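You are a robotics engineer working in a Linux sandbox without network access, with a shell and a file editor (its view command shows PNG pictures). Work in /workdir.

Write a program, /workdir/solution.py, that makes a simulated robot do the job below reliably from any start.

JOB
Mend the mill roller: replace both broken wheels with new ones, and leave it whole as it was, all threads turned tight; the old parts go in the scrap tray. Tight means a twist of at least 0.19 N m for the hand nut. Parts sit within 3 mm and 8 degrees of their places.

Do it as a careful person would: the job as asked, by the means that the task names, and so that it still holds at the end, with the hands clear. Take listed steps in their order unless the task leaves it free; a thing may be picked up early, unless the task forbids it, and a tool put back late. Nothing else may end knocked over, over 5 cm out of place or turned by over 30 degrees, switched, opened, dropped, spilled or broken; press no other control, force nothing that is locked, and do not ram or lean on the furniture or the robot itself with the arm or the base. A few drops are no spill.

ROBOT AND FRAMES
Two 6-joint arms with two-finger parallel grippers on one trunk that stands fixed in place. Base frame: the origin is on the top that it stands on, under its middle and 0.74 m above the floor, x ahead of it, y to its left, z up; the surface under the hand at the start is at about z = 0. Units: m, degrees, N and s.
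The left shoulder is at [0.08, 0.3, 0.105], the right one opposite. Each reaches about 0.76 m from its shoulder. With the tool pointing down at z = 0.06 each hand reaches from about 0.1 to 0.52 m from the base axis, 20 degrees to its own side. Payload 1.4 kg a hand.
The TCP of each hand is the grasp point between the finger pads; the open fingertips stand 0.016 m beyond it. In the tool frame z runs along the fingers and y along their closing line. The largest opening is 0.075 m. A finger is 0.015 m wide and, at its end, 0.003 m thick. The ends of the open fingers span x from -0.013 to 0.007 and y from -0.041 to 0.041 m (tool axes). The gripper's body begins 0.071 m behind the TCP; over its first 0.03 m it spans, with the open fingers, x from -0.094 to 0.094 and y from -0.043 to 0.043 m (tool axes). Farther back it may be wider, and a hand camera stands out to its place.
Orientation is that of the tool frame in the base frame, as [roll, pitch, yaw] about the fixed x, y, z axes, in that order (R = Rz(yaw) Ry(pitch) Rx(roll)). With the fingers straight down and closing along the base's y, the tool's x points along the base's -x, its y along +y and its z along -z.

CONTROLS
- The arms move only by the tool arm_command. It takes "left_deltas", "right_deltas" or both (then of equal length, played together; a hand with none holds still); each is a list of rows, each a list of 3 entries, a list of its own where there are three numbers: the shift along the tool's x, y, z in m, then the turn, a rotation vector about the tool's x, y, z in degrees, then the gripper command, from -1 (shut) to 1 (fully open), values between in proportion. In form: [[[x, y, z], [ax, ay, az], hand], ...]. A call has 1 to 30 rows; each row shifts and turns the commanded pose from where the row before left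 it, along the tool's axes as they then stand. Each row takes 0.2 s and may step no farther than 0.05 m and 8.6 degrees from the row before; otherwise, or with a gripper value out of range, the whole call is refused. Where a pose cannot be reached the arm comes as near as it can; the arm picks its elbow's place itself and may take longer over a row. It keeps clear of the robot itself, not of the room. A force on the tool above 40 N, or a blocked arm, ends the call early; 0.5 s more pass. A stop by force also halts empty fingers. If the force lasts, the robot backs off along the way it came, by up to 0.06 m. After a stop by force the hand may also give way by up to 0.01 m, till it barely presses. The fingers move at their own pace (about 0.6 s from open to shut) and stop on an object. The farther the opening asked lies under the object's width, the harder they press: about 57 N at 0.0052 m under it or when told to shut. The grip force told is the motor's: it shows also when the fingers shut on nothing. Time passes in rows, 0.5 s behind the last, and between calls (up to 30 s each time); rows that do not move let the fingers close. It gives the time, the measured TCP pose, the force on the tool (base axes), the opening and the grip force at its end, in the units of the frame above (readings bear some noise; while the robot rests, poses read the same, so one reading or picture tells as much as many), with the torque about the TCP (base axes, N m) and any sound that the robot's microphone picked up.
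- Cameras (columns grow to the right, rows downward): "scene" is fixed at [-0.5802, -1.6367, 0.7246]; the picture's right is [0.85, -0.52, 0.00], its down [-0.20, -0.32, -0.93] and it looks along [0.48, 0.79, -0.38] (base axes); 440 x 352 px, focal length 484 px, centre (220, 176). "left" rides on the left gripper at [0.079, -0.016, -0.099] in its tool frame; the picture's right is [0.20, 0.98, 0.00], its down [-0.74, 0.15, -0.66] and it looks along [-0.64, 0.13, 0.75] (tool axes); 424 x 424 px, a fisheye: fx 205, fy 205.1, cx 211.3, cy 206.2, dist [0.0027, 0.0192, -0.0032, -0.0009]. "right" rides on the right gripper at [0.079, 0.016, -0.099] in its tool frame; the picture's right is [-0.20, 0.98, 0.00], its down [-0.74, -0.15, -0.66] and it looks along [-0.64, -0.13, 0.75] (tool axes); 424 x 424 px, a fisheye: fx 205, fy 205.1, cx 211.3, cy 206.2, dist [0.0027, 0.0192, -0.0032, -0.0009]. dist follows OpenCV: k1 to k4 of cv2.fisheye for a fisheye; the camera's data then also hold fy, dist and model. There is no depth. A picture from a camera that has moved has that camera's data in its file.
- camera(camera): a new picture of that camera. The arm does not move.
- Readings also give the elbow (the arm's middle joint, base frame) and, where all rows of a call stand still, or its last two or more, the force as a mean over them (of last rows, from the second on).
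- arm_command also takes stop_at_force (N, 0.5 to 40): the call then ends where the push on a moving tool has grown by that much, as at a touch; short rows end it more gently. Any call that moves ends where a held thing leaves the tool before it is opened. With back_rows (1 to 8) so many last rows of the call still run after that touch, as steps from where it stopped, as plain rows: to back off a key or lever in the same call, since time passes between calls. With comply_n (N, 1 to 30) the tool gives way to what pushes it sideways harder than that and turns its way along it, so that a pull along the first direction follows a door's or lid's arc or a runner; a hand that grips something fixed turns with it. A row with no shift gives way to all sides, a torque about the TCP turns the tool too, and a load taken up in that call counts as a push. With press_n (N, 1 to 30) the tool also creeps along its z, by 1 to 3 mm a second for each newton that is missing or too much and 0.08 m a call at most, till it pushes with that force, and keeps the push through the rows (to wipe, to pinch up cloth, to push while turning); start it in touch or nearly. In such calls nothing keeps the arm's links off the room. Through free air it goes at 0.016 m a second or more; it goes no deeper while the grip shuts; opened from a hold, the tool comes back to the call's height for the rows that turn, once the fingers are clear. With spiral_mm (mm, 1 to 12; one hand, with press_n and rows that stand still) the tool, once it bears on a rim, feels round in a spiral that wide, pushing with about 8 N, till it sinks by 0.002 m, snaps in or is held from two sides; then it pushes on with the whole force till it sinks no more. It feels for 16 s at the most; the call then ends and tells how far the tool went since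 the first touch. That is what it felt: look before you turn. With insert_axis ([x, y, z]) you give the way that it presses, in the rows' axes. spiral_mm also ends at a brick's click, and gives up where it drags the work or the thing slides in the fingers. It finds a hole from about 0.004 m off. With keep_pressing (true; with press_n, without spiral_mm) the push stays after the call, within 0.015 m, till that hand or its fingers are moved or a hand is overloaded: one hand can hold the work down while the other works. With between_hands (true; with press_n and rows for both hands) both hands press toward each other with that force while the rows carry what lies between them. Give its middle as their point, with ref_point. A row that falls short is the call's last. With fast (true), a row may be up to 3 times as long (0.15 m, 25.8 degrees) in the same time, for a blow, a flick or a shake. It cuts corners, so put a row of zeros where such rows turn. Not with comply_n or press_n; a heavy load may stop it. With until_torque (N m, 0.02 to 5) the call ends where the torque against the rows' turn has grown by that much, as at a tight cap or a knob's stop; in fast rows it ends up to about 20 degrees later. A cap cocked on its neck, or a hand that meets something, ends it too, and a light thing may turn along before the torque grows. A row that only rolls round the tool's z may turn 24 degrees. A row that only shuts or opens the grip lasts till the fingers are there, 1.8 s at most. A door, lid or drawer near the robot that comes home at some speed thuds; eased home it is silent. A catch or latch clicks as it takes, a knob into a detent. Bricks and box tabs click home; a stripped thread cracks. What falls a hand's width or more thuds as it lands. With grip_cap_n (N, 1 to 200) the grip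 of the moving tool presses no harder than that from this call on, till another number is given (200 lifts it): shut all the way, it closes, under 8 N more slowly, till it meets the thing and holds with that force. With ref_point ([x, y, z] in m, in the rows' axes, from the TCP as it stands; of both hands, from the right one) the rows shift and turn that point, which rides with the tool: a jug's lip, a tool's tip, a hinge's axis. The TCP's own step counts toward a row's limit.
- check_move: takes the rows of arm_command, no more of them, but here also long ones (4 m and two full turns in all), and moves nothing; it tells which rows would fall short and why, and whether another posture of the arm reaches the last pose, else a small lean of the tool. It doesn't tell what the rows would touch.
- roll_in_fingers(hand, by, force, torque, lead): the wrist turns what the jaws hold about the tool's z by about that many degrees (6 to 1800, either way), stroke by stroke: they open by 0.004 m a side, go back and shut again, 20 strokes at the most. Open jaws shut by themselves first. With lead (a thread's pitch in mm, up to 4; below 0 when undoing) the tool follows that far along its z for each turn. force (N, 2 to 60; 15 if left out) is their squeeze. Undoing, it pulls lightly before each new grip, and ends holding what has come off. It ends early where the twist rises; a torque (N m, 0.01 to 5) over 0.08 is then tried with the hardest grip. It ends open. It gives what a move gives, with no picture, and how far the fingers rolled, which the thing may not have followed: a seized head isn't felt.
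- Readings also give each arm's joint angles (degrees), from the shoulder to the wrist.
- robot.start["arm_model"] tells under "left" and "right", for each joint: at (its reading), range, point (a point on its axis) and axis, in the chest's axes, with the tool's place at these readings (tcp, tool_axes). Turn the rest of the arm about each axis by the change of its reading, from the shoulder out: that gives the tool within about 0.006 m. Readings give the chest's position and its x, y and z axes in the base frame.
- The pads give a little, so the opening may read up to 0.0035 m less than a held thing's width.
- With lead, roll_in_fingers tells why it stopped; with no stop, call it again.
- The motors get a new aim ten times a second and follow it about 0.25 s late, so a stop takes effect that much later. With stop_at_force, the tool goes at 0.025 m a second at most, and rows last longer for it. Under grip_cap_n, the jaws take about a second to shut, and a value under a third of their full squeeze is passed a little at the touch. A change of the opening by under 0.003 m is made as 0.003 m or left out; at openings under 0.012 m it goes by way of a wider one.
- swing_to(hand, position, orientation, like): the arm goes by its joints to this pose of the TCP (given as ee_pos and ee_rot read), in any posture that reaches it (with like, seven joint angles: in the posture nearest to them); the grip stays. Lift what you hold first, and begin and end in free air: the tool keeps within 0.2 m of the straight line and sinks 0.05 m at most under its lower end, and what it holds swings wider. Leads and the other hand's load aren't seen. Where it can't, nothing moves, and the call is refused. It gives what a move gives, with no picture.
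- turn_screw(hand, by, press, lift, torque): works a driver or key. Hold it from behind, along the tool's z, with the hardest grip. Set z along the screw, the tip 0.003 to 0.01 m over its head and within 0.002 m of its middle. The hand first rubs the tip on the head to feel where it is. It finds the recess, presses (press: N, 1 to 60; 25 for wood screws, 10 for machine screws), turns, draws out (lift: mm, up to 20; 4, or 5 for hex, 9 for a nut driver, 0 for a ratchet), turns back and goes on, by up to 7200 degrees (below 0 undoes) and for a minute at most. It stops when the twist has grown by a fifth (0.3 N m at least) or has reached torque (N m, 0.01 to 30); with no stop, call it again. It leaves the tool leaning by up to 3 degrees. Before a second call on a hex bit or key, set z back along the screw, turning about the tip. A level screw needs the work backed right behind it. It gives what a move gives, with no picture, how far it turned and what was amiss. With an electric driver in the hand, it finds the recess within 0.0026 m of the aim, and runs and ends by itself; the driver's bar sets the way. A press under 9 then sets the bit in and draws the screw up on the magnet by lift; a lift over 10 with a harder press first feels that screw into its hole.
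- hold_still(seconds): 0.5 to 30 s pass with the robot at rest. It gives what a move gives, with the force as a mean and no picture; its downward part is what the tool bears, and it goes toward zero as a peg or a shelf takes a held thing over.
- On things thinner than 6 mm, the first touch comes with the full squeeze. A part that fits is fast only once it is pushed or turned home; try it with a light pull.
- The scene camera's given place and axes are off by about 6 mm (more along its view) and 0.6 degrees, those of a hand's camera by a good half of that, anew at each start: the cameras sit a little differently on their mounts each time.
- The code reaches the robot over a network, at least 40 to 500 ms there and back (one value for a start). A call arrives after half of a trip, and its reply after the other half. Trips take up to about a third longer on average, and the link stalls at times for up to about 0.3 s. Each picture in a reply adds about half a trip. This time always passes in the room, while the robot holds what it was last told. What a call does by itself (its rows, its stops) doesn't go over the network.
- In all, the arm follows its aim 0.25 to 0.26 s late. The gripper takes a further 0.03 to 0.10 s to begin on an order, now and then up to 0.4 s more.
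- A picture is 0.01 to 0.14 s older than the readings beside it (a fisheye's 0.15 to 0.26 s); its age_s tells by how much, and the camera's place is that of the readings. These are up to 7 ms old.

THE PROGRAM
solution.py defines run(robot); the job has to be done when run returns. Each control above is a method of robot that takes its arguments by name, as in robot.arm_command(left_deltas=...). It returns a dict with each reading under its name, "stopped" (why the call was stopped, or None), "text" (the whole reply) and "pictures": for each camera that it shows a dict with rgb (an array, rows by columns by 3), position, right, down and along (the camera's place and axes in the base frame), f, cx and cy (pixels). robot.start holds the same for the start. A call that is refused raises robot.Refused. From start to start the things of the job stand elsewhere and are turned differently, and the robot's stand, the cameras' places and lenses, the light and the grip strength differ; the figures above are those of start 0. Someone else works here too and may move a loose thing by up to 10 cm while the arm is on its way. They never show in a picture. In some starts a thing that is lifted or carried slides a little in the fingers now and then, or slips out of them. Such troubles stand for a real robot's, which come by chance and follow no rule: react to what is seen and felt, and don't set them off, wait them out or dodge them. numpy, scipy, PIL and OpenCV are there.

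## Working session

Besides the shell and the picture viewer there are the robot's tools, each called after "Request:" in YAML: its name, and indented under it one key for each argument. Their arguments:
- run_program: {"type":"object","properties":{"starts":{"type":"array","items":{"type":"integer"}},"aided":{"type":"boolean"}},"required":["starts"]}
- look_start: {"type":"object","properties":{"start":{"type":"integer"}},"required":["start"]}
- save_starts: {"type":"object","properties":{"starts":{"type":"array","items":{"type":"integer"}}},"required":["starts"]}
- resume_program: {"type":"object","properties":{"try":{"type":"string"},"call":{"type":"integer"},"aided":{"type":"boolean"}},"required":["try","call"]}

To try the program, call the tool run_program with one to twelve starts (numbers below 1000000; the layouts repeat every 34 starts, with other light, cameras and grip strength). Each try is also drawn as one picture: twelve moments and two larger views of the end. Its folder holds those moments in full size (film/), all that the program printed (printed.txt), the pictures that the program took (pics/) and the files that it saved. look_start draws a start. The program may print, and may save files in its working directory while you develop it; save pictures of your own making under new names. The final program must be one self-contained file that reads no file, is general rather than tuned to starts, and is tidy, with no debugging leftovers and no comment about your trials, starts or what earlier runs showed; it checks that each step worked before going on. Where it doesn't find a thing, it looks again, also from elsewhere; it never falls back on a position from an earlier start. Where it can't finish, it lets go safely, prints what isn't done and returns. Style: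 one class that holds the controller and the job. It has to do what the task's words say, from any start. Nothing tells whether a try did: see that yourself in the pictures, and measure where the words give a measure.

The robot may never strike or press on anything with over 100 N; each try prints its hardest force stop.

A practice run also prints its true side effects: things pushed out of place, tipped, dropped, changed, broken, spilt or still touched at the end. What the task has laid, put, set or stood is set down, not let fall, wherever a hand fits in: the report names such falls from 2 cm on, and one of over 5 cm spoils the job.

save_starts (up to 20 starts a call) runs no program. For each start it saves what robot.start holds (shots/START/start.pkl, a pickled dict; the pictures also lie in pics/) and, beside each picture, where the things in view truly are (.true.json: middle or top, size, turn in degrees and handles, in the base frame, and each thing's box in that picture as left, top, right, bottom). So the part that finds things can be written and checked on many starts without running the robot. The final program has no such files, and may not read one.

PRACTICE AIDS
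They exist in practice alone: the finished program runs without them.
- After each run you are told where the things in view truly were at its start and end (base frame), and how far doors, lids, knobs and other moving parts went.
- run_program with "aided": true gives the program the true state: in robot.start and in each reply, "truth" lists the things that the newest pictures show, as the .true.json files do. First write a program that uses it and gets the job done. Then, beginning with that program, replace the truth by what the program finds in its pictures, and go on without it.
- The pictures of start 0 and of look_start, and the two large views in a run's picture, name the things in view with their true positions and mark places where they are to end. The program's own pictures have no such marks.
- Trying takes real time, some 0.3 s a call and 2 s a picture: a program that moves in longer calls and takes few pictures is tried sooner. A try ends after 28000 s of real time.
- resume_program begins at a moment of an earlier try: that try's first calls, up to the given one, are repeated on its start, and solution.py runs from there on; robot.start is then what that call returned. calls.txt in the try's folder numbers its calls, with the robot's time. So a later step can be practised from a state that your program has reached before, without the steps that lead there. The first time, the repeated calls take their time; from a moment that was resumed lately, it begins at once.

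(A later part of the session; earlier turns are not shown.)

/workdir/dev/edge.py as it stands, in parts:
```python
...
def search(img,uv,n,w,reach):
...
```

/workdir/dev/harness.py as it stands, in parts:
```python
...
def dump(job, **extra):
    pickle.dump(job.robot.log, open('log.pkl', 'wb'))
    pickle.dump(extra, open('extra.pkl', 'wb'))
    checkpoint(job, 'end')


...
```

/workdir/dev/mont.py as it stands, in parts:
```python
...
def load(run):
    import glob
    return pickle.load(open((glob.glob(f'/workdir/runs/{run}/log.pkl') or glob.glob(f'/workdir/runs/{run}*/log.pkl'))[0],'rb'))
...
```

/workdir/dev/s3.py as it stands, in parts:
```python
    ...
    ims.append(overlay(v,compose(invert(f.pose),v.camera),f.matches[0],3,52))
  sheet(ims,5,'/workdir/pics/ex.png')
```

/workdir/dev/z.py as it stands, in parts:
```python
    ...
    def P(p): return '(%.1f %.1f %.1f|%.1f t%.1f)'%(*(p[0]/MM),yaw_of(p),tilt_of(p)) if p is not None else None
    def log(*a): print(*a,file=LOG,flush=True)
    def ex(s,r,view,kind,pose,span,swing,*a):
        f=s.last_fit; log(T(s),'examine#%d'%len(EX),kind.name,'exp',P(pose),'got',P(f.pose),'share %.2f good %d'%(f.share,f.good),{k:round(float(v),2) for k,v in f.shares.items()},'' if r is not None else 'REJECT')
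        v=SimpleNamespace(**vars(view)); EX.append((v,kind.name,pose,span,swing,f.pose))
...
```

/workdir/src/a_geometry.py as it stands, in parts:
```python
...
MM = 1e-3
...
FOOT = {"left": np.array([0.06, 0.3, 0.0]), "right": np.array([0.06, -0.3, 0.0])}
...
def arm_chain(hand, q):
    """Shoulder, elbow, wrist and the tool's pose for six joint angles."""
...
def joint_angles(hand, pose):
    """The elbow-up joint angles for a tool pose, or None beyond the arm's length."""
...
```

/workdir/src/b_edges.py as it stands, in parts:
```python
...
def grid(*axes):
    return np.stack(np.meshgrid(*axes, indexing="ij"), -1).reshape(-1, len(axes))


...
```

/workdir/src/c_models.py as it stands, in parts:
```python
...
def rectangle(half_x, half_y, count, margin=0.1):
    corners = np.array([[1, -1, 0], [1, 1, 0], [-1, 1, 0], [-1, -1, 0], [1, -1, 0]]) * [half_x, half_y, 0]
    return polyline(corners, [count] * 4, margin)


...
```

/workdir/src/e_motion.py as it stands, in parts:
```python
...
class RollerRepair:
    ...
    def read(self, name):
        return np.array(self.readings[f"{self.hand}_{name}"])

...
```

Request:
run_program:
  starts: [0]
  aided: true

```text
start 0: the program ran to its end; ended at 94 s after 714 calls; force stops 0; side effects: none; picture: runs/023_start0/film.png
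truly, at the start (base frame, m): crusher wheel middle [0.225, -0.2, 0.034], turned -90.0 degrees; crusher wheel middle [0.225, -0.2, 0.061], turned -90.0 degrees; crusher wheel middle [0.328, -0.011, 0.009], turned 100.0 degrees; crusher wheel middle [0.242, -0.338, 0.009], turned 6.0 degrees; broken wheel middle [0.225, -0.2, 0.088], turned -90.0 degrees; broken wheel middle [0.225, -0.2, 0.115], turned -90.0 degrees; apple mill hopper middle [0.5, 0.24, 0.072], turned -82.0 degrees; leaflet middle [0.425, -0.56, 0.133], turned -101.0 degrees; scrap tray middle [0.19, -0.5, 0.015], turned -90.0 degrees
truly, at the end (base frame, m): crusher wheel middle [0.225, -0.2, 0.034], turned -90.0 degrees; crusher wheel middle [0.225, -0.2, 0.061], turned -90.0 degrees; crusher wheel middle [0.328, -0.011, 0.009], turned 100.0 degrees; crusher wheel middle [0.242, -0.338, 0.009], turned 6.0 degrees; drive gear middle [0.225, -0.2, 0.141], turned -90.0 degrees; hand nut middle [0.223, -0.2, 0.163], turned -90.0 degrees; broken wheel middle [0.225, -0.2, 0.088], turned -90.0 degrees; broken wheel middle [0.225, -0.2, 0.115], turned -90.0 degrees; apple mill hopper middle [0.5, 0.24, 0.072], turned -82.0 degrees
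 {'name': 'broken wheel', 'centre': [0.225, -0.2, 0.115], 'size': [0.058, 0.058, 0.017], 'yaw': -90.0, 'tilt': 0, 'foot_top_z': [0.106, 0.123]}, {'name': 'scrap tray', 'centre': [0.19, -0.5, 0.015], 'size': [0.16, 0.12, 0.03], 'yaw': -90.0, 'tilt': 0, 'foot_top_z': [0.0, 0.03]}, {'name': 'apple mill hopper', 'centre': [0.5, 0.24, 0.072], 'size': [0.264, 0.264, 0.143], 'yaw': -82.0, 'tilt': 0, 'foot_top_z': [0.0, 0.143]}], 'pictures': {}}
right hand would fall short: row 1, 2, 3, 4, 5 (row 1: joint 4 at its end (1 is at the shoulder); short by 0.042 m and 20.0 degrees; another posture of the arm reaches the last pose)
right hand would fall short: row 1, 2, 3 (row 1: the arm would meet the robot's body; short by 0.033 m and 8.0 degrees; another posture of the arm reaches the last pose)
{'stopped': None, 'text': 'right hand would fall short: row 1 (row 1: joint 4 at its end (1 is at the shoulder); short by 0.042 m and 20.0 degrees; no clear posture reaches the last pose from here; it does with the tool turned by [14.0, -4.0, 4.0] degrees about the base axes)', 'right hand would fall short': 'row 1 (row 1: joint 4 at its end (1 is at the shoulder); short by 0.042 m and 20.0 degrees; no clear posture reaches the last pose from here; it does with the tool turned by [14.0, -4.0, 4.0] degrees about the base axes)', 'truth': [{'name': 'crusher wheel', 'centre': [0.225, -0.2, 0.034], 'size': [0.058, 0.058, 0.017], 'yaw': -90.0, 'tilt': 0, 'foot_top_z': [0.026, 0.043]}, {'name': 'crusher wheel', 'centre': [0.225, -0.2, 0.061], 'size': [0.058, 0.058, 0.017], 'yaw': -90.0, 'tilt': 0, 'foot_top_z': [0.053, 0.07]}, {'name': 'crusher wheel', 'centre': [0.328, -0.011, 0.009], 'size': [0.058, 0.058, 0.017], 'yaw': 100.0, 'tilt': 0, 'foot_top_z': [0.0, 0.017]}, {'name': 'crusher wheel', 'centre':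 [0.242, -0.338, 0.009], 'size': [0.058, 0.058, 0.017], 'yaw': 6.0, 'tilt': 0, 'foot_top_z': [0.0, 0.017]}, {'name': 'broken wheel', 'centre': [0.225, -0.2, 0.088], 'size': [0.058, 0.058, 0.017], 'yaw': -90.0, 'tilt': 0, 'foot_top_z': [0.08, 0.097]}, {'name': 'broken wheel', 'centre': [0.225, -0.2, 0.115], 'size': [0.058, 0.058, 0.017], 'yaw': -90.0, 'tilt': 0, 'foot_top_z': [0.106, 0.123]}, {'name': 'scrap tray', 'centre': [0.19, -0.5, 0.015], 'size': [0.16, 0.12, 0.03], 'yaw': -90.0, 'tilt': 0, 'foot_top_z': [0.0, 0.03]}, {'name': 'apple mill hopper', 'centre': [0.5, 0.24, 0.072], 'size': [0.264, 0.264, 0.143], 'yaw': -82.0, 'tilt': 0, 'foot_top_z': [0.0, 0.143]}], 'pictures': {}}
```

```bash
cd /workdir && cat > dev/s4.py <<'EOF'
from lib import *
import re,collections
out=pickle.load(open('/workdir/runs/023_start0/cm.pkl','rb'))
C=collections.Counter(re.sub(r'[-\d.]+','#',re.search(r'\(row \d+: ([^;]*)',t)[1]) if 'short' in t else t[:60] for _,t in out); print(C)
for _,t in [o for o in out if 'short' in o[1]][:12]: print(t[:230])
EOF
cd dev; python3 s4.py
```

```text
Counter({"the arm would meet the robot's body": 359, 'every row is in reach': 310, 'joint # at its end (# is at the shoulder)': 30, 'the arm would meet the other arm': 1})
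right hand would fall short: row 1 (row 1: joint 4 at its end (1 is at the shoulder); short by 0.123 m and 77.0 degrees; another posture of the arm reaches the last pose)
right hand would fall short: row 10, 11, 12, 13, 14, 15, 16 (row 10: the arm would meet the robot's body; short by 0.011 m and 0.0 degrees; no clear posture reaches the last pose from here; it does with the tool turned by [-5.0, 1
right hand would fall short: row 8, 9 (row 8: the arm would meet the robot's body; short by 0.011 m and 0.0 degrees; another posture of the arm reaches the last pose)
right hand would fall short: row 13, 14, 15, 16, 17, 18 (row 13: the arm would meet the robot's body; short by 0.01 m and 0.0 degrees; no clear posture reaches the last pose from here; it does with the tool turned by [-15.0, -2.0,
right hand would fall short: row 12, 13, 14, 15, 16, 17, 18, 19, 20 (row 12: the arm would meet the robot's body; short by 0.006 m and 0.0 degrees; no clear posture reaches the last pose from here; it does with the tool turned by 
right hand would fall short: row 19, 20 (row 19: the arm would meet the robot's body; short by 0.004 m and 0.0 degrees; no clear posture reaches the last pose from here; it does with the tool turned by [-11.0, 5.0, -9.0] degrees a
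right hand would fall short: row 1, 3, 4, 5, 6, 7, 8, 9, 10 (row 1: joint 4 at its end (1 is at the shoulder); short by 0.121 m and 70.0 degrees; no clear posture reaches the last pose from here; it does with the tool turned by [2
right hand would fall short: row 2, 3, 4, 5, 6, 7, 8, 9, 10, 11, 12 (row 2: the arm would meet the robot's body; short by 0.011 m and 1.0 degrees; no clear posture reaches the last pose from here; it does with the tool turned by [
right hand would fall short: row 8, 9, 10, 11, 12, 13 (row 8: the arm would meet the robot's body; short by 0.007 m and 0.0 degrees; no clear posture reaches the last pose from here)
right hand would fall short: row 9, 10, 11, 12, 13, 14, 15, 16, 17, 18, 19, 20 (row 9: the arm would meet the robot's body; short by 0.005 m and 0.0 degrees; no clear posture reaches the last pose from here; it does with the tool 
right hand would fall short: row 16, 17, 18, 19, 20 (row 16: the arm would meet the robot's body; short by 0.01 m and 0.0 degrees; no clear posture reaches the last pose from here; it does with the tool turned by [12.0, 6.0, 6.0] 
right hand would fall short: row 8, 9, 10, 11, 12, 13, 14, 15 (row 8: the arm would meet the robot's body; short by 0.004 m and 0.0 degrees; no clear posture reaches the last pose from here)
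```

```bash
cd /workdir && cat > dev/s5.py <<'EOF'
from lib import *
import re
out=pickle.load(open('/workdir/runs/023_start0/cm.pkl','rb'))
FREE=[];BND=[]
for i,(poses,t) in enumerate(out):
    if 'short' not in t: FREE+=[(i%2,p) for p in poses]; continue
    rows=[int(x) for x in re.search(r'short: row ([\d, ]+)\(',t)[1].replace(' ','').split(',')]
    FREE+=[(i%2,p) for k,p in enumerate(poses) if k+1 not in rows]
    m=re.search(r'\(row (\d+): the arm would meet the robot.s body; short by (\S+) m and (\S+)',t)
    if m and int(m[1])>1 and float(m[2])<0.015: BND.append((i%2,poses[int(m[1])-1],poses[int(m[1])-2]))
pickle.dump((FREE,BND),open('selfc.pkl','wb'))
print(len(FREE),len(BND),sum(b[0] for b in BND))
import matplotlib; matplotlib.use('Agg'); import matplotlib.pyplot as P
f,A=P.subplots(2,3,figsize=(16,10))
for row,(grp,c) in enumerate(((1,FOOT['right']),(0,np.zeros(3)))):
    for col,(nm,pt) in enumerate((('tcp',[0,0,0]),('cam',[.079,.016,-.099]),('rail front',[-.08,0,-.086]))):
        for S,sty in (([p for g,p in FREE if g==grp][::2],'g.'),([p for g,p,_ in BND if g==grp],'r.')):
            X=np.array([p[0]+p[1]@pt for p in S]); A[row,col].plot(np.hypot(*(X-c)[:,:2].T),X[:,2],sty,ms=3 if sty=='g.' else 6)
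        A[row,col].set_title(nm+(' vs own foot' if grp else ' vs pole')); A[row,col].grid()
P.tight_layout(); P.savefig('/workdir/pics/ex.png',dpi=70)
EOF
cd dev; python3 s5.py
```

```text
8903 324 187Traceback (most recent call last):
  File "/workdir/dev/s5.py", line 13, in <module>
    import matplotlib; matplotlib.use('Agg'); import matplotlib.pyplot as P
    ^^^^^^^^^^^^^^^^^
ModuleNotFoundError: No module named 'matplotlib'
```

```bash
cd /workdir/dev && python3 - <<'EOF'
s=open('s5.py').read(); s=s[:s.index('import matplotlib')]
s+='''
def plot(sets,title,xr=(0,0.3),yr=(0,0.36),n=420):
    im=np.full((n,n,3),255,np.uint8)
    for v in np.arange(-0.4,0.4,0.05):
        x=int((v-xr[0])/(xr[1]-xr[0])*n); y=int(n-(v-yr[0])/(yr[1]-yr[0])*n); cv2.line(im,(x,0),(x,n),(210,)*3); cv2.line(im,(0,y),(n,y),(210,)*3)
    for X,c,r in sets:
        for x,y in X: cv2.circle(im,(int((x-xr[0])/(xr[1]-xr[0])*n),int(n-(y-yr[0])/(yr[1]-yr[0])*n)),r,c,-1)
    cv2.putText(im,title,(5,15),0,.5,(0,0,0)); cv2.rectangle(im,(0,0),(n-1,n-1),(0,0,0)); return im
if __name__=='__main__':
  rows=[]
  for grp,c in ((1,FOOT['right']),(0,np.zeros(3))):
    ims=[]
    for nm,pt in (('tcp',[0,0,0]),('cam',[.079,.016,-.099]),('palm',[-.044,0,-.11])):
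        f=lambda S:[(np.hypot(*(x-c)[:2]),x[2]) for x in (p[0]+p[1]@pt for p in S)]
        ims.append(plot([(f([p for g,p in FREE if g==grp]),(0,170,0),1),(f([p for g,p,_ in BND if g==grp]),(0,0,255),2)],nm+(' vs own foot' if grp else ' vs pole')))
    rows.append(np.hstack(ims))
  cv2.imwrite('/workdir/pics/ex.png',np.vstack(rows))
'''
open('s5.py','w').write(s)
EOF
python3 s5.py
```

```text
8903 324 187
```

View /workdir/pics/ex.png

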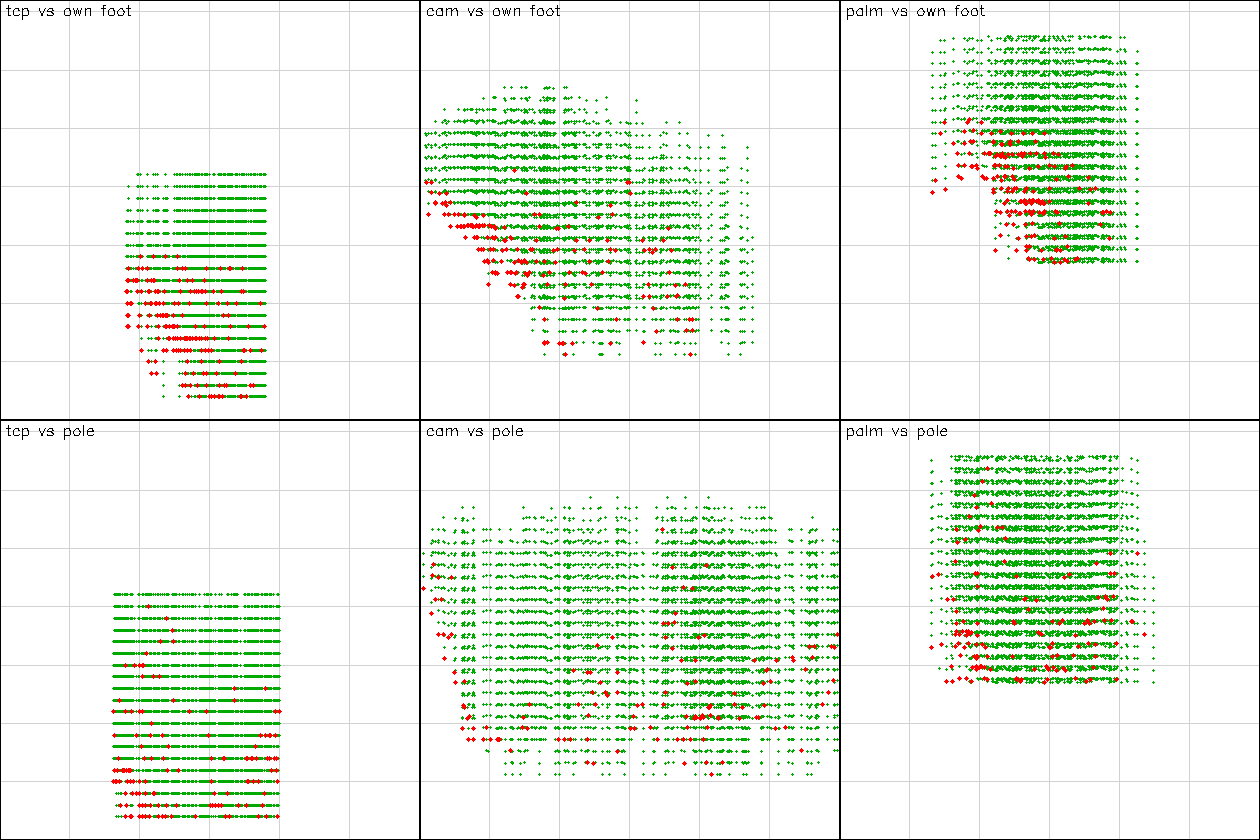

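```bash
cd /workdir/dev && cat > s6.py <<'EOF'
from s5 import *
rows=[]
for ax,xr,yr in (((0,1),(-.15,.35),(-.45,.1)),((0,2),(-.15,.35),(0,.36)),((1,2),(-.45,.1),(0,.36))):
    ims=[]
    for nm,pt in (('cam',[.079,.016,-.099]),('rail back',[.09,0,-.086]),('rail front',[-.09,0,-.086])):
        f=lambda S:[(x[ax[0]],x[ax[1]]) for x in (p[0]+p[1]@pt for p in S)]
        ims.append(plot([(f([p for g,p in FREE if p[0][2]<0.06 or ax[1]==2]),(0,170,0),1),(f([p for g,p,_ in BND]),(0,0,255),2)],nm+str(ax),xr,yr,400))
    rows.append(np.hstack(ims))
cv2.imwrite('/workdir/pics/ex.png',np.vstack(rows))
EOF
python3 s6.py
```

```text
8903 324 187
```

View /workdir/pics/ex.png

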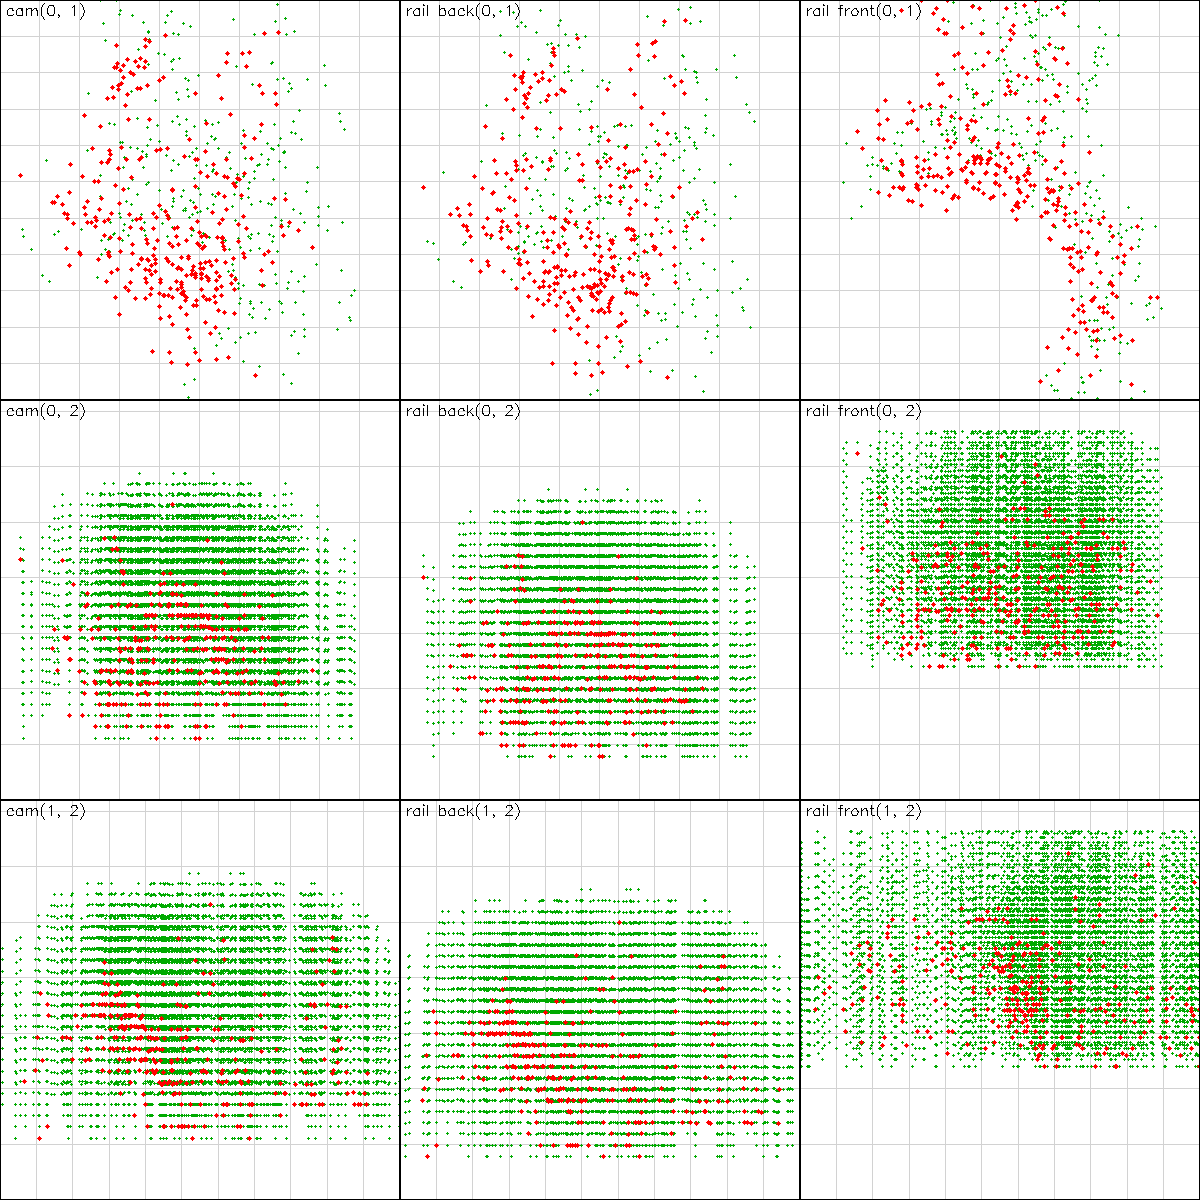

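```bash
cd /workdir/dev && cat > s6.py <<'EOF'
from s5 import *
QF=np.array([joint_angles('right',p) for g,p in FREE]); QB=np.array([joint_angles('right',p) for g,p,_ in BND]); G=np.array([g for g,_,_ in BND])
ims=[]
for a,b in ((1,2),(2,3),(2,4),(2,5),(0,2),(3,4)):
    lo,hi=QF.min(0)-5,QF.max(0)+5
    sc=lambda Q:[((q[a]-lo[a])/(hi[a]-lo[a])*.3,(q[b]-lo[b])/(hi[b]-lo[b])*.3) for q in Q]
    ims.append(plot([(sc(QF),(0,170,0),1),(sc(QB[G==1]),(0,0,255),2),(sc(QB[G==0]),(255,0,0),2)],'q%d %.0f..%.0f vs q%d %.0f..%.0f'%(a,lo[a],hi[a],b,lo[b],hi[b]),(0,.3),(0,.3),400))
cv2.imwrite('/workdir/pics/ex.png',np.vstack([np.hstack(ims[:3]),np.hstack(ims[3:])]))
EOF
python3 s6.py
```

```text
8903 324 187
```

View /workdir/pics/ex.png

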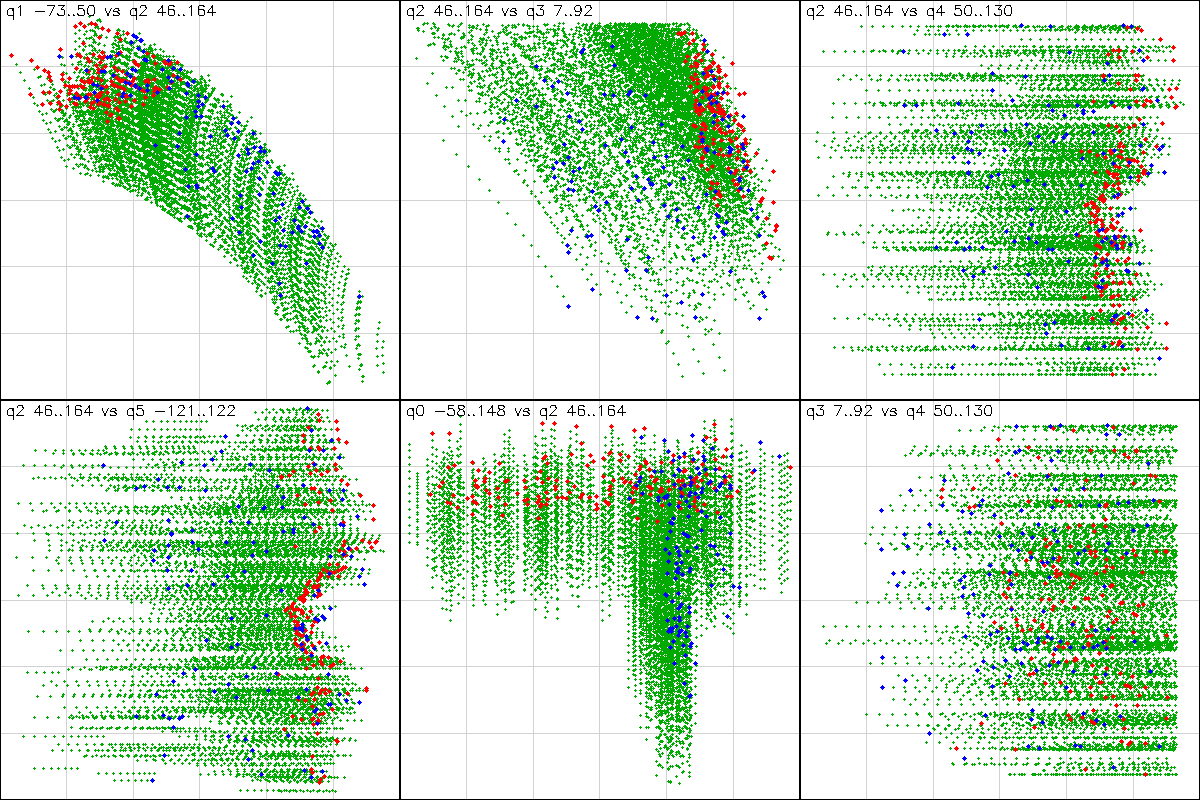

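```bash
cd /workdir/dev && cat > s7.py <<'EOF'
from lib import *
from scipy.optimize import least_squares
FREE,BND=pickle.load(open('selfc.pkl','rb'))
def prep(S):
    P=np.array([p[0] for p in S]); R=np.array([p[1] for p in S]); Q=np.array([joint_angles('right',p) for p in S])
    C=[arm_chain('right',q) for q in Q]; return P,R,np.array([c[0] for c in C]),np.array([c[1] for c in C]),Q
mid=[((a[0]+b[0])/2,a[1]) for _,a,b in BND]
B=prep(mid); F=prep([p for _,p in FREE]); pickle.dump((B,F),open('selfc2.pkl','wb'))
def sub(D,m): return [d[m] for d in D]
own=lambda D:(np.hypot(D[0][:,0],D[0][:,1])>0.17)&(D[4][:,2]>120)
Bo,Fo=sub(B,own(B)),sub(F,own(F)); print(len(Bo[0]),len(Fo[0]))
def marg(x,D,K):
    P,R,S,E,Q=D; sp=x[:4*K].reshape(K,4)*MM; X=P[:,None]+np.einsum('nij,kj->nki',R,sp[:,:3])
    u=(E-S)/0.264; t=np.clip(((X-S[:,None])*u[:,None]).sum(-1),0,0.264)
    d1=np.linalg.norm(X-S[:,None]-t[...,None]*u[:,None],axis=-1)-x[-1]*MM
    f=X-FOOT['right']; d2=np.hypot(np.hypot(f[...,0],f[...,1]),np.maximum(f[...,2]-x[-2]*MM,0))-x[-3]*MM
    d3=np.linalg.norm(X-S[:,None],axis=-1)-x[-4]*MM
    return (np.minimum(np.minimum(d1,d2),d3)-sp[:,3]).min(1)/MM
rng=np.random.default_rng(0)
for K in (2,3,4):
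  best=None
  for tr in range(8):
    x0=np.r_[79,16,-99,25,np.concatenate([np.r_[rng.uniform(-60,30),rng.uniform(-50,50),rng.uniform(-150,-40),35] for _ in range(K-1)]),45,45,70,35]
    r=least_squares(lambda x:np.r_[marg(x,Bo,K),0.5*np.minimum(marg(x,Fo,K),0),0.02*(x-x0)],x0,loss='soft_l1',f_scale=2,max_nfev=60)
    if best is None or r.cost<best.cost: best=r
  x=best.x; m=marg(x,Bo,K); print(K,round(best.cost),x[:-4].reshape(K,4).round().tolist(),x[-4:].round(),'bnd pct',np.percentile(m,[0,5,50,95,100]).round(1),'free min',np.percentile(marg(x,Fo,K),[0,1]).round(1))
EOF
time python3 s7.py
```

```text
199 3145
2 2048 [[71.0, 20.0, -150.0, 21.0], [-49.0, 1.0, -54.0, 64.0]] [45. 45. 70. 60.] bnd pct [-25.3  -8.1   1.4  17.4  33.7] free min [-22.6  -6.2]
3 1358 [[72.0, 20.0, -151.0, 42.0], [-8.0, -52.0, -60.0, 28.0], [-1.0, 58.0, -64.0, 22.0]] [39. 45. 70. 39.] bnd pct [-7.8 -5.2  0.7 15.7 29. ] free min [-14.8  -2.8]
4 1194 [[72.0, 20.0, -152.0, 38.0], [-2.0, 56.0, -67.0, 20.0], [-33.0, 1.0, 3.0, 59.0], [-7.0, -56.0, -63.0, 20.0]] [44. 45. 70. 43.] bnd pct [-7.6 -4.8  0.5 14.2 27.7] free min [-16.   -2.7]
real	0m22.596s
user	0m43.653s
sys	0m0.078s
```

```bash
cd /workdir/dev && cat > s8.py <<'EOF'
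from lib import *
from scipy.optimize import least_squares
B,F=pickle.load(open('selfc2.pkl','rb'))
def sub(D,m): return [d[m] for d in D]
def parts(x,D,K):
    P,R,S,E,Q=D; sp=x[:4*K].reshape(K,4)*MM; y=x[4*K:]*MM; X=P[:,None]+np.einsum('nij,kj->nki',R,sp[:,:3])
    u=(E-S)/0.264; side=np.stack([-np.sin(np.radians(Q[:,0])),np.cos(np.radians(Q[:,0])),0*Q[:,0]],1); fw=np.cross(side,u)
    a,b,c=[((X-S[:,None])*w[:,None]).sum(-1) for w in (u,side,fw)]
    d1=np.sqrt((a-np.clip(a,0,.264))**2+np.maximum(np.abs(b)-y[1],0)**2+c**2)-y[0]
    d3=np.sqrt(a**2+np.maximum(np.abs(b)-y[3],0)**2+c**2)-y[2]
    d2=np.hypot(np.hypot(X[...,0]-y[4],X[...,1]),np.maximum(X[...,2]-y[5],0))-y[6]
    d4=np.hypot(X[...,0]-np.clip(X[...,0],-.2,y[7]),X[...,1])-y[8]
    return np.stack([d1,d3,d2,d4],-1)-sp[:,3:]
def marg(x,D,K): return parts(x,D,K).min((1,2))/MM
rng=np.random.default_rng(1)
base=[[72,20,-150,30],[79,16,-105,15],[-5,-52,-62,20],[-5,52,-62,20],[-44,0,-100,40],[0,-40,5,8],[0,40,5,8],[-44,0,-160,40],[-80,0,-86,15]]
K=len(base); best=None
for tr in range(5):
    x0=np.r_[np.ravel(base)+(tr>0)*rng.normal(0,7,4*K),35,5,40,15,0,70,52,-10,30]
    Fs=sub(F,marg(x0,F,K)<30)
    r=least_squares(lambda x:np.r_[marg(x,B,K),0.5*np.minimum(marg(x,Fs,K),0),0.03*(x-x0)],x0,loss='soft_l1',f_scale=2,max_nfev=40)
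    x=r.x; m=marg(x,B,K); print(round(r.cost),'bnd pct',np.percentile(m,[0,5,50,95,100]).round(1),'free min',np.percentile(marg(x,F,K),[0,1]).round(1))
    if best is None or r.cost<best.cost: best=r
x=best.x; print(x[:4*K].reshape(K,4).round().tolist(),x[4*K:].round())
p=parts(x,B,K); i=p.reshape(len(p),-1).argmin(1); print(np.bincount(i,minlength=4*K).reshape(K,4))
m=marg(x,B,K)
for j in np.argsort(-m)[:12]: print(m[j].round(),B[0][j].round(3),B[4][j].round(),divmod(i[j],4))
pickle.dump(x,open('selfx.pkl','wb'))
EOF
time python3 s8.py
```

```text
2818 bnd pct [-12.4  -6.5   0.8  16.   64.2] free min [-18.4  -3. ]
2471 bnd pct [-11.7  -5.6   0.6  16.5  52.5] free min [-12.2  -2.8]
2876 bnd pct [-22.   -6.1   1.   16.2  60. ] free min [-18.7  -3.2]
2935 bnd pct [-18.5  -5.8   0.9  17.6  65.2] free min [-15.8  -2.7]
2872 bnd pct [-12.5  -6.8   0.9  18.4  72.2] free min [-23.8  -3.4]
[[78.0, 12.0, -132.0, 3.0], [67.0, 32.0, -133.0, 4.0], [-3.0, -50.0, -64.0, 1.0], [-19.0, 41.0, -72.0, 20.0], [-40.0, -7.0, -92.0, 32.0], [-26.0, -14.0, -9.0, 21.0], [-21.0, 21.0, -16.0, 21.0], [-49.0, -51.0, -169.0, 40.0], [-67.0, 29.0, -81.0, 27.0]] [ 73. -20.  40.  42.  -4.  94.  45.  14.   4.]
[[66 14  6 11]
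 [47  2  7  8]
 [40  1  0  0]
 [38  0 16  0]
 [ 1  0  0  0]
 [ 5  1  4  0]
 [10  0 10  0]
 [12  0  0  8]
 [ 0  0  9  8]]
53.0 [0.096 0.141 0.035] [ 91.  37.  76.  63. 120.  82.] (np.int64(7), np.int64(3))
34.0 [-0.028 -0.101  0.165] [114. -15. 108.  73.  93.  10.] (np.int64(8), np.int64(3))
33.0 [-0.03  -0.084  0.155] [102. -25. 120.  59.  65. -41.] (np.int64(7), np.int64(3))
26.0 [0.099 0.166 0.065] [86. 23. 95. 28. 95.  8.] (np.int64(1), np.int64(2))
25.0 [-0.023 -0.1    0.155] [117. -12. 108.  83. 110.  86.] (np.int64(8), np.int64(3))
25.0 [-0.019 -0.139  0.025] [ 98. -30. 151.  43.  58. -62.] (np.int64(1), np.int64(0))
23.0 [ 0.056 -0.158  0.025] [ 89. -27. 147.  51.  96.  33.] (np.int64(0), np.int64(1))
23.0 [ 0.04  -0.128  0.025] [ 82. -21. 145.  54.  60. -86.] (np.int64(3), np.int64(0))
23.0 [ 0.052 -0.149  0.035] [ 93. -29. 146.  53. 101.  46.] (np.int64(2), np.int64(0))
21.0 [ 0.064 -0.173  0.055] [ 85. -33. 143.  61.  95.  27.] (np.int64(2), np.int64(0))
20.0 [-0.009 -0.117  0.075] [107. -16. 129.  62.  98.  57.] (np.int64(8), np.int64(2))
20.0 [-0.02  -0.107  0.105] [112. -18. 124.  60.  88.  -9.] (np.int64(5), np.int64(2))
real	0m59.047s
user	1m12.007s
sys	0m2.042s
```

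```bash
cd /workdir && python3 - <<'EOF'
import pickle,glob,numpy as np
for f in sorted(glob.glob('/workdir/runs/022*/log.pkl')):
    L=pickle.load(open(f,'rb')); out=[]; prev=None
    for d in L[1:]:
        name,k=d['call']
        if name!='arm_command': continue
        h='left' if 'left_deltas' in k else 'right'; R=k[h+'_deltas']; s=np.sum([r[0] for r in R],0)*1e3
        if prev and len(R)==3 and 44<d[h+'_finger_gap']*1e3<50 and -5.2<s[2]<-3.4 and abs(s[1])<.3 and d[h+'_ee_pos'][2]>.16 and d[h+'_grasp_force']>10:
            mf=[v for a,v in d.items() if 'mean' in a]
            out.append('%s%.1f/%.0f'%('' if s[2]<-4.4 else '+',(d[h+'_ee_pos'][2]-prev[h+'_ee_pos'][2])*1e3,d[h+'_force'][2]))
        prev=d
    print(f[14:26],' '.join(out))
print([a for a in d.keys()])
EOF
grep -B1 "nut free" runs/022*/trace.txt | grep turn | cut -c1-110
```

```text
022_start1/l 0.9/-16 0.9/-16 1.2/-16 1.3/-22 1.2/-15 1.2/-21 1.4/-17 0.9/-20 1.1/-16 1.0/-17 4.5/-3 +4.1/-2 0.9/-12
022_start10/ 0.7/-13 0.9/-11 0.6/-15 1.1/-17 0.5/-15 1.1/-15 0.8/-16 4.2/-3 +4.4/-2
022_start13/ 1.4/-17 1.1/-13 1.0/-14 1.3/-17 0.8/-14 1.2/-16 1.1/-15 3.7/-3 +0.9/-2
022_start18/ 0.9/-16 0.6/-16 1.0/-16 1.1/-17 0.8/-18 1.0/-17 1.0/-14 1.0/-23 0.9/-16 4.3/-2 +0.0/-3 4.5/-2 +1.7/-3
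022_start2/l 1.1/-17 0.8/-16 1.1/-16 1.0/-16 1.4/-18 1.1/-20 0.8/-16 1.1/-17 1.1/-15 0.7/-14 4.7/-3 +3.9/-2 +4.2/-3 +4.2/-2 +3.5/-2
022_start25/ 1.2/-14 0.9/-18 0.9/-16 1.3/-18 1.2/-16 0.7/-16 1.5/-20 1.2/-17 0.9/-15 1.1/-17 3.6/-2 +3.9/-2
022_start27/ 0.9/-14 0.8/-14 0.9/-15 1.2/-18 1.2/-14 1.1/-16 1.2/-14 1.0/-13 0.7/-12 1.2/-11 4.9/-3 +2.3/-2 1.0/-12
022_start41/ 
['stopped', 'text', 'time_s', 'left_ee_pos', 'left_ee_rot', 'left_force', 'left_mean force', 'left_ft_torque', 'left_finger_gap', 'left_grasp_force', 'left_joint angles', 'left_elbow', 'right_ee_pos', 'right_ee_rot', 'right_force', 'right_mean force', 'right_ft_torque', 'right_finger_gap', 'right_grasp_force', 'right_joint angles', 'right_elbow', "right joints allow a turn about the tool's z of", 'chest position', 'chest axes', 'call', 'n']
runs/022_start1/trace.txt- 194  376s turn 111 (220.5 -199.9 158.4|-47.2 t0.0) T -0.02 [1.6 0.3 0.5] 
runs/022_start10/trace.txt- 147  281s turn 144 (205.5 -149.1 157.6|55.9 t0.0) T 0.00 [-0.8 -0.4  0. ] 
runs/022_start18/trace.txt- 204  373s turn 113 (224.3 -200.9 158.5|168.2 t0.0) T -0.06 [-0.6  0.  -0.3] 
runs/022_start2/trace.txt- 187  336s turn 106 (203.6 160.8 158.2|18.7 t0.0) T -0.02 [ 0.3 -0.1  1.4] 
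runs/022_start25/trace.txt- 182  326s turn 110 (230.7 -196.1 158.1|-50.3 t0.0) T -0.04 [-1.2 -0.4  1.2] 
runs/022_start27/trace.txt- 196  379s turn 110 (225.7 -153.3 158.5|-32.3 t0.0) T -0.06 [-1.2  0.2  0.1] 
```

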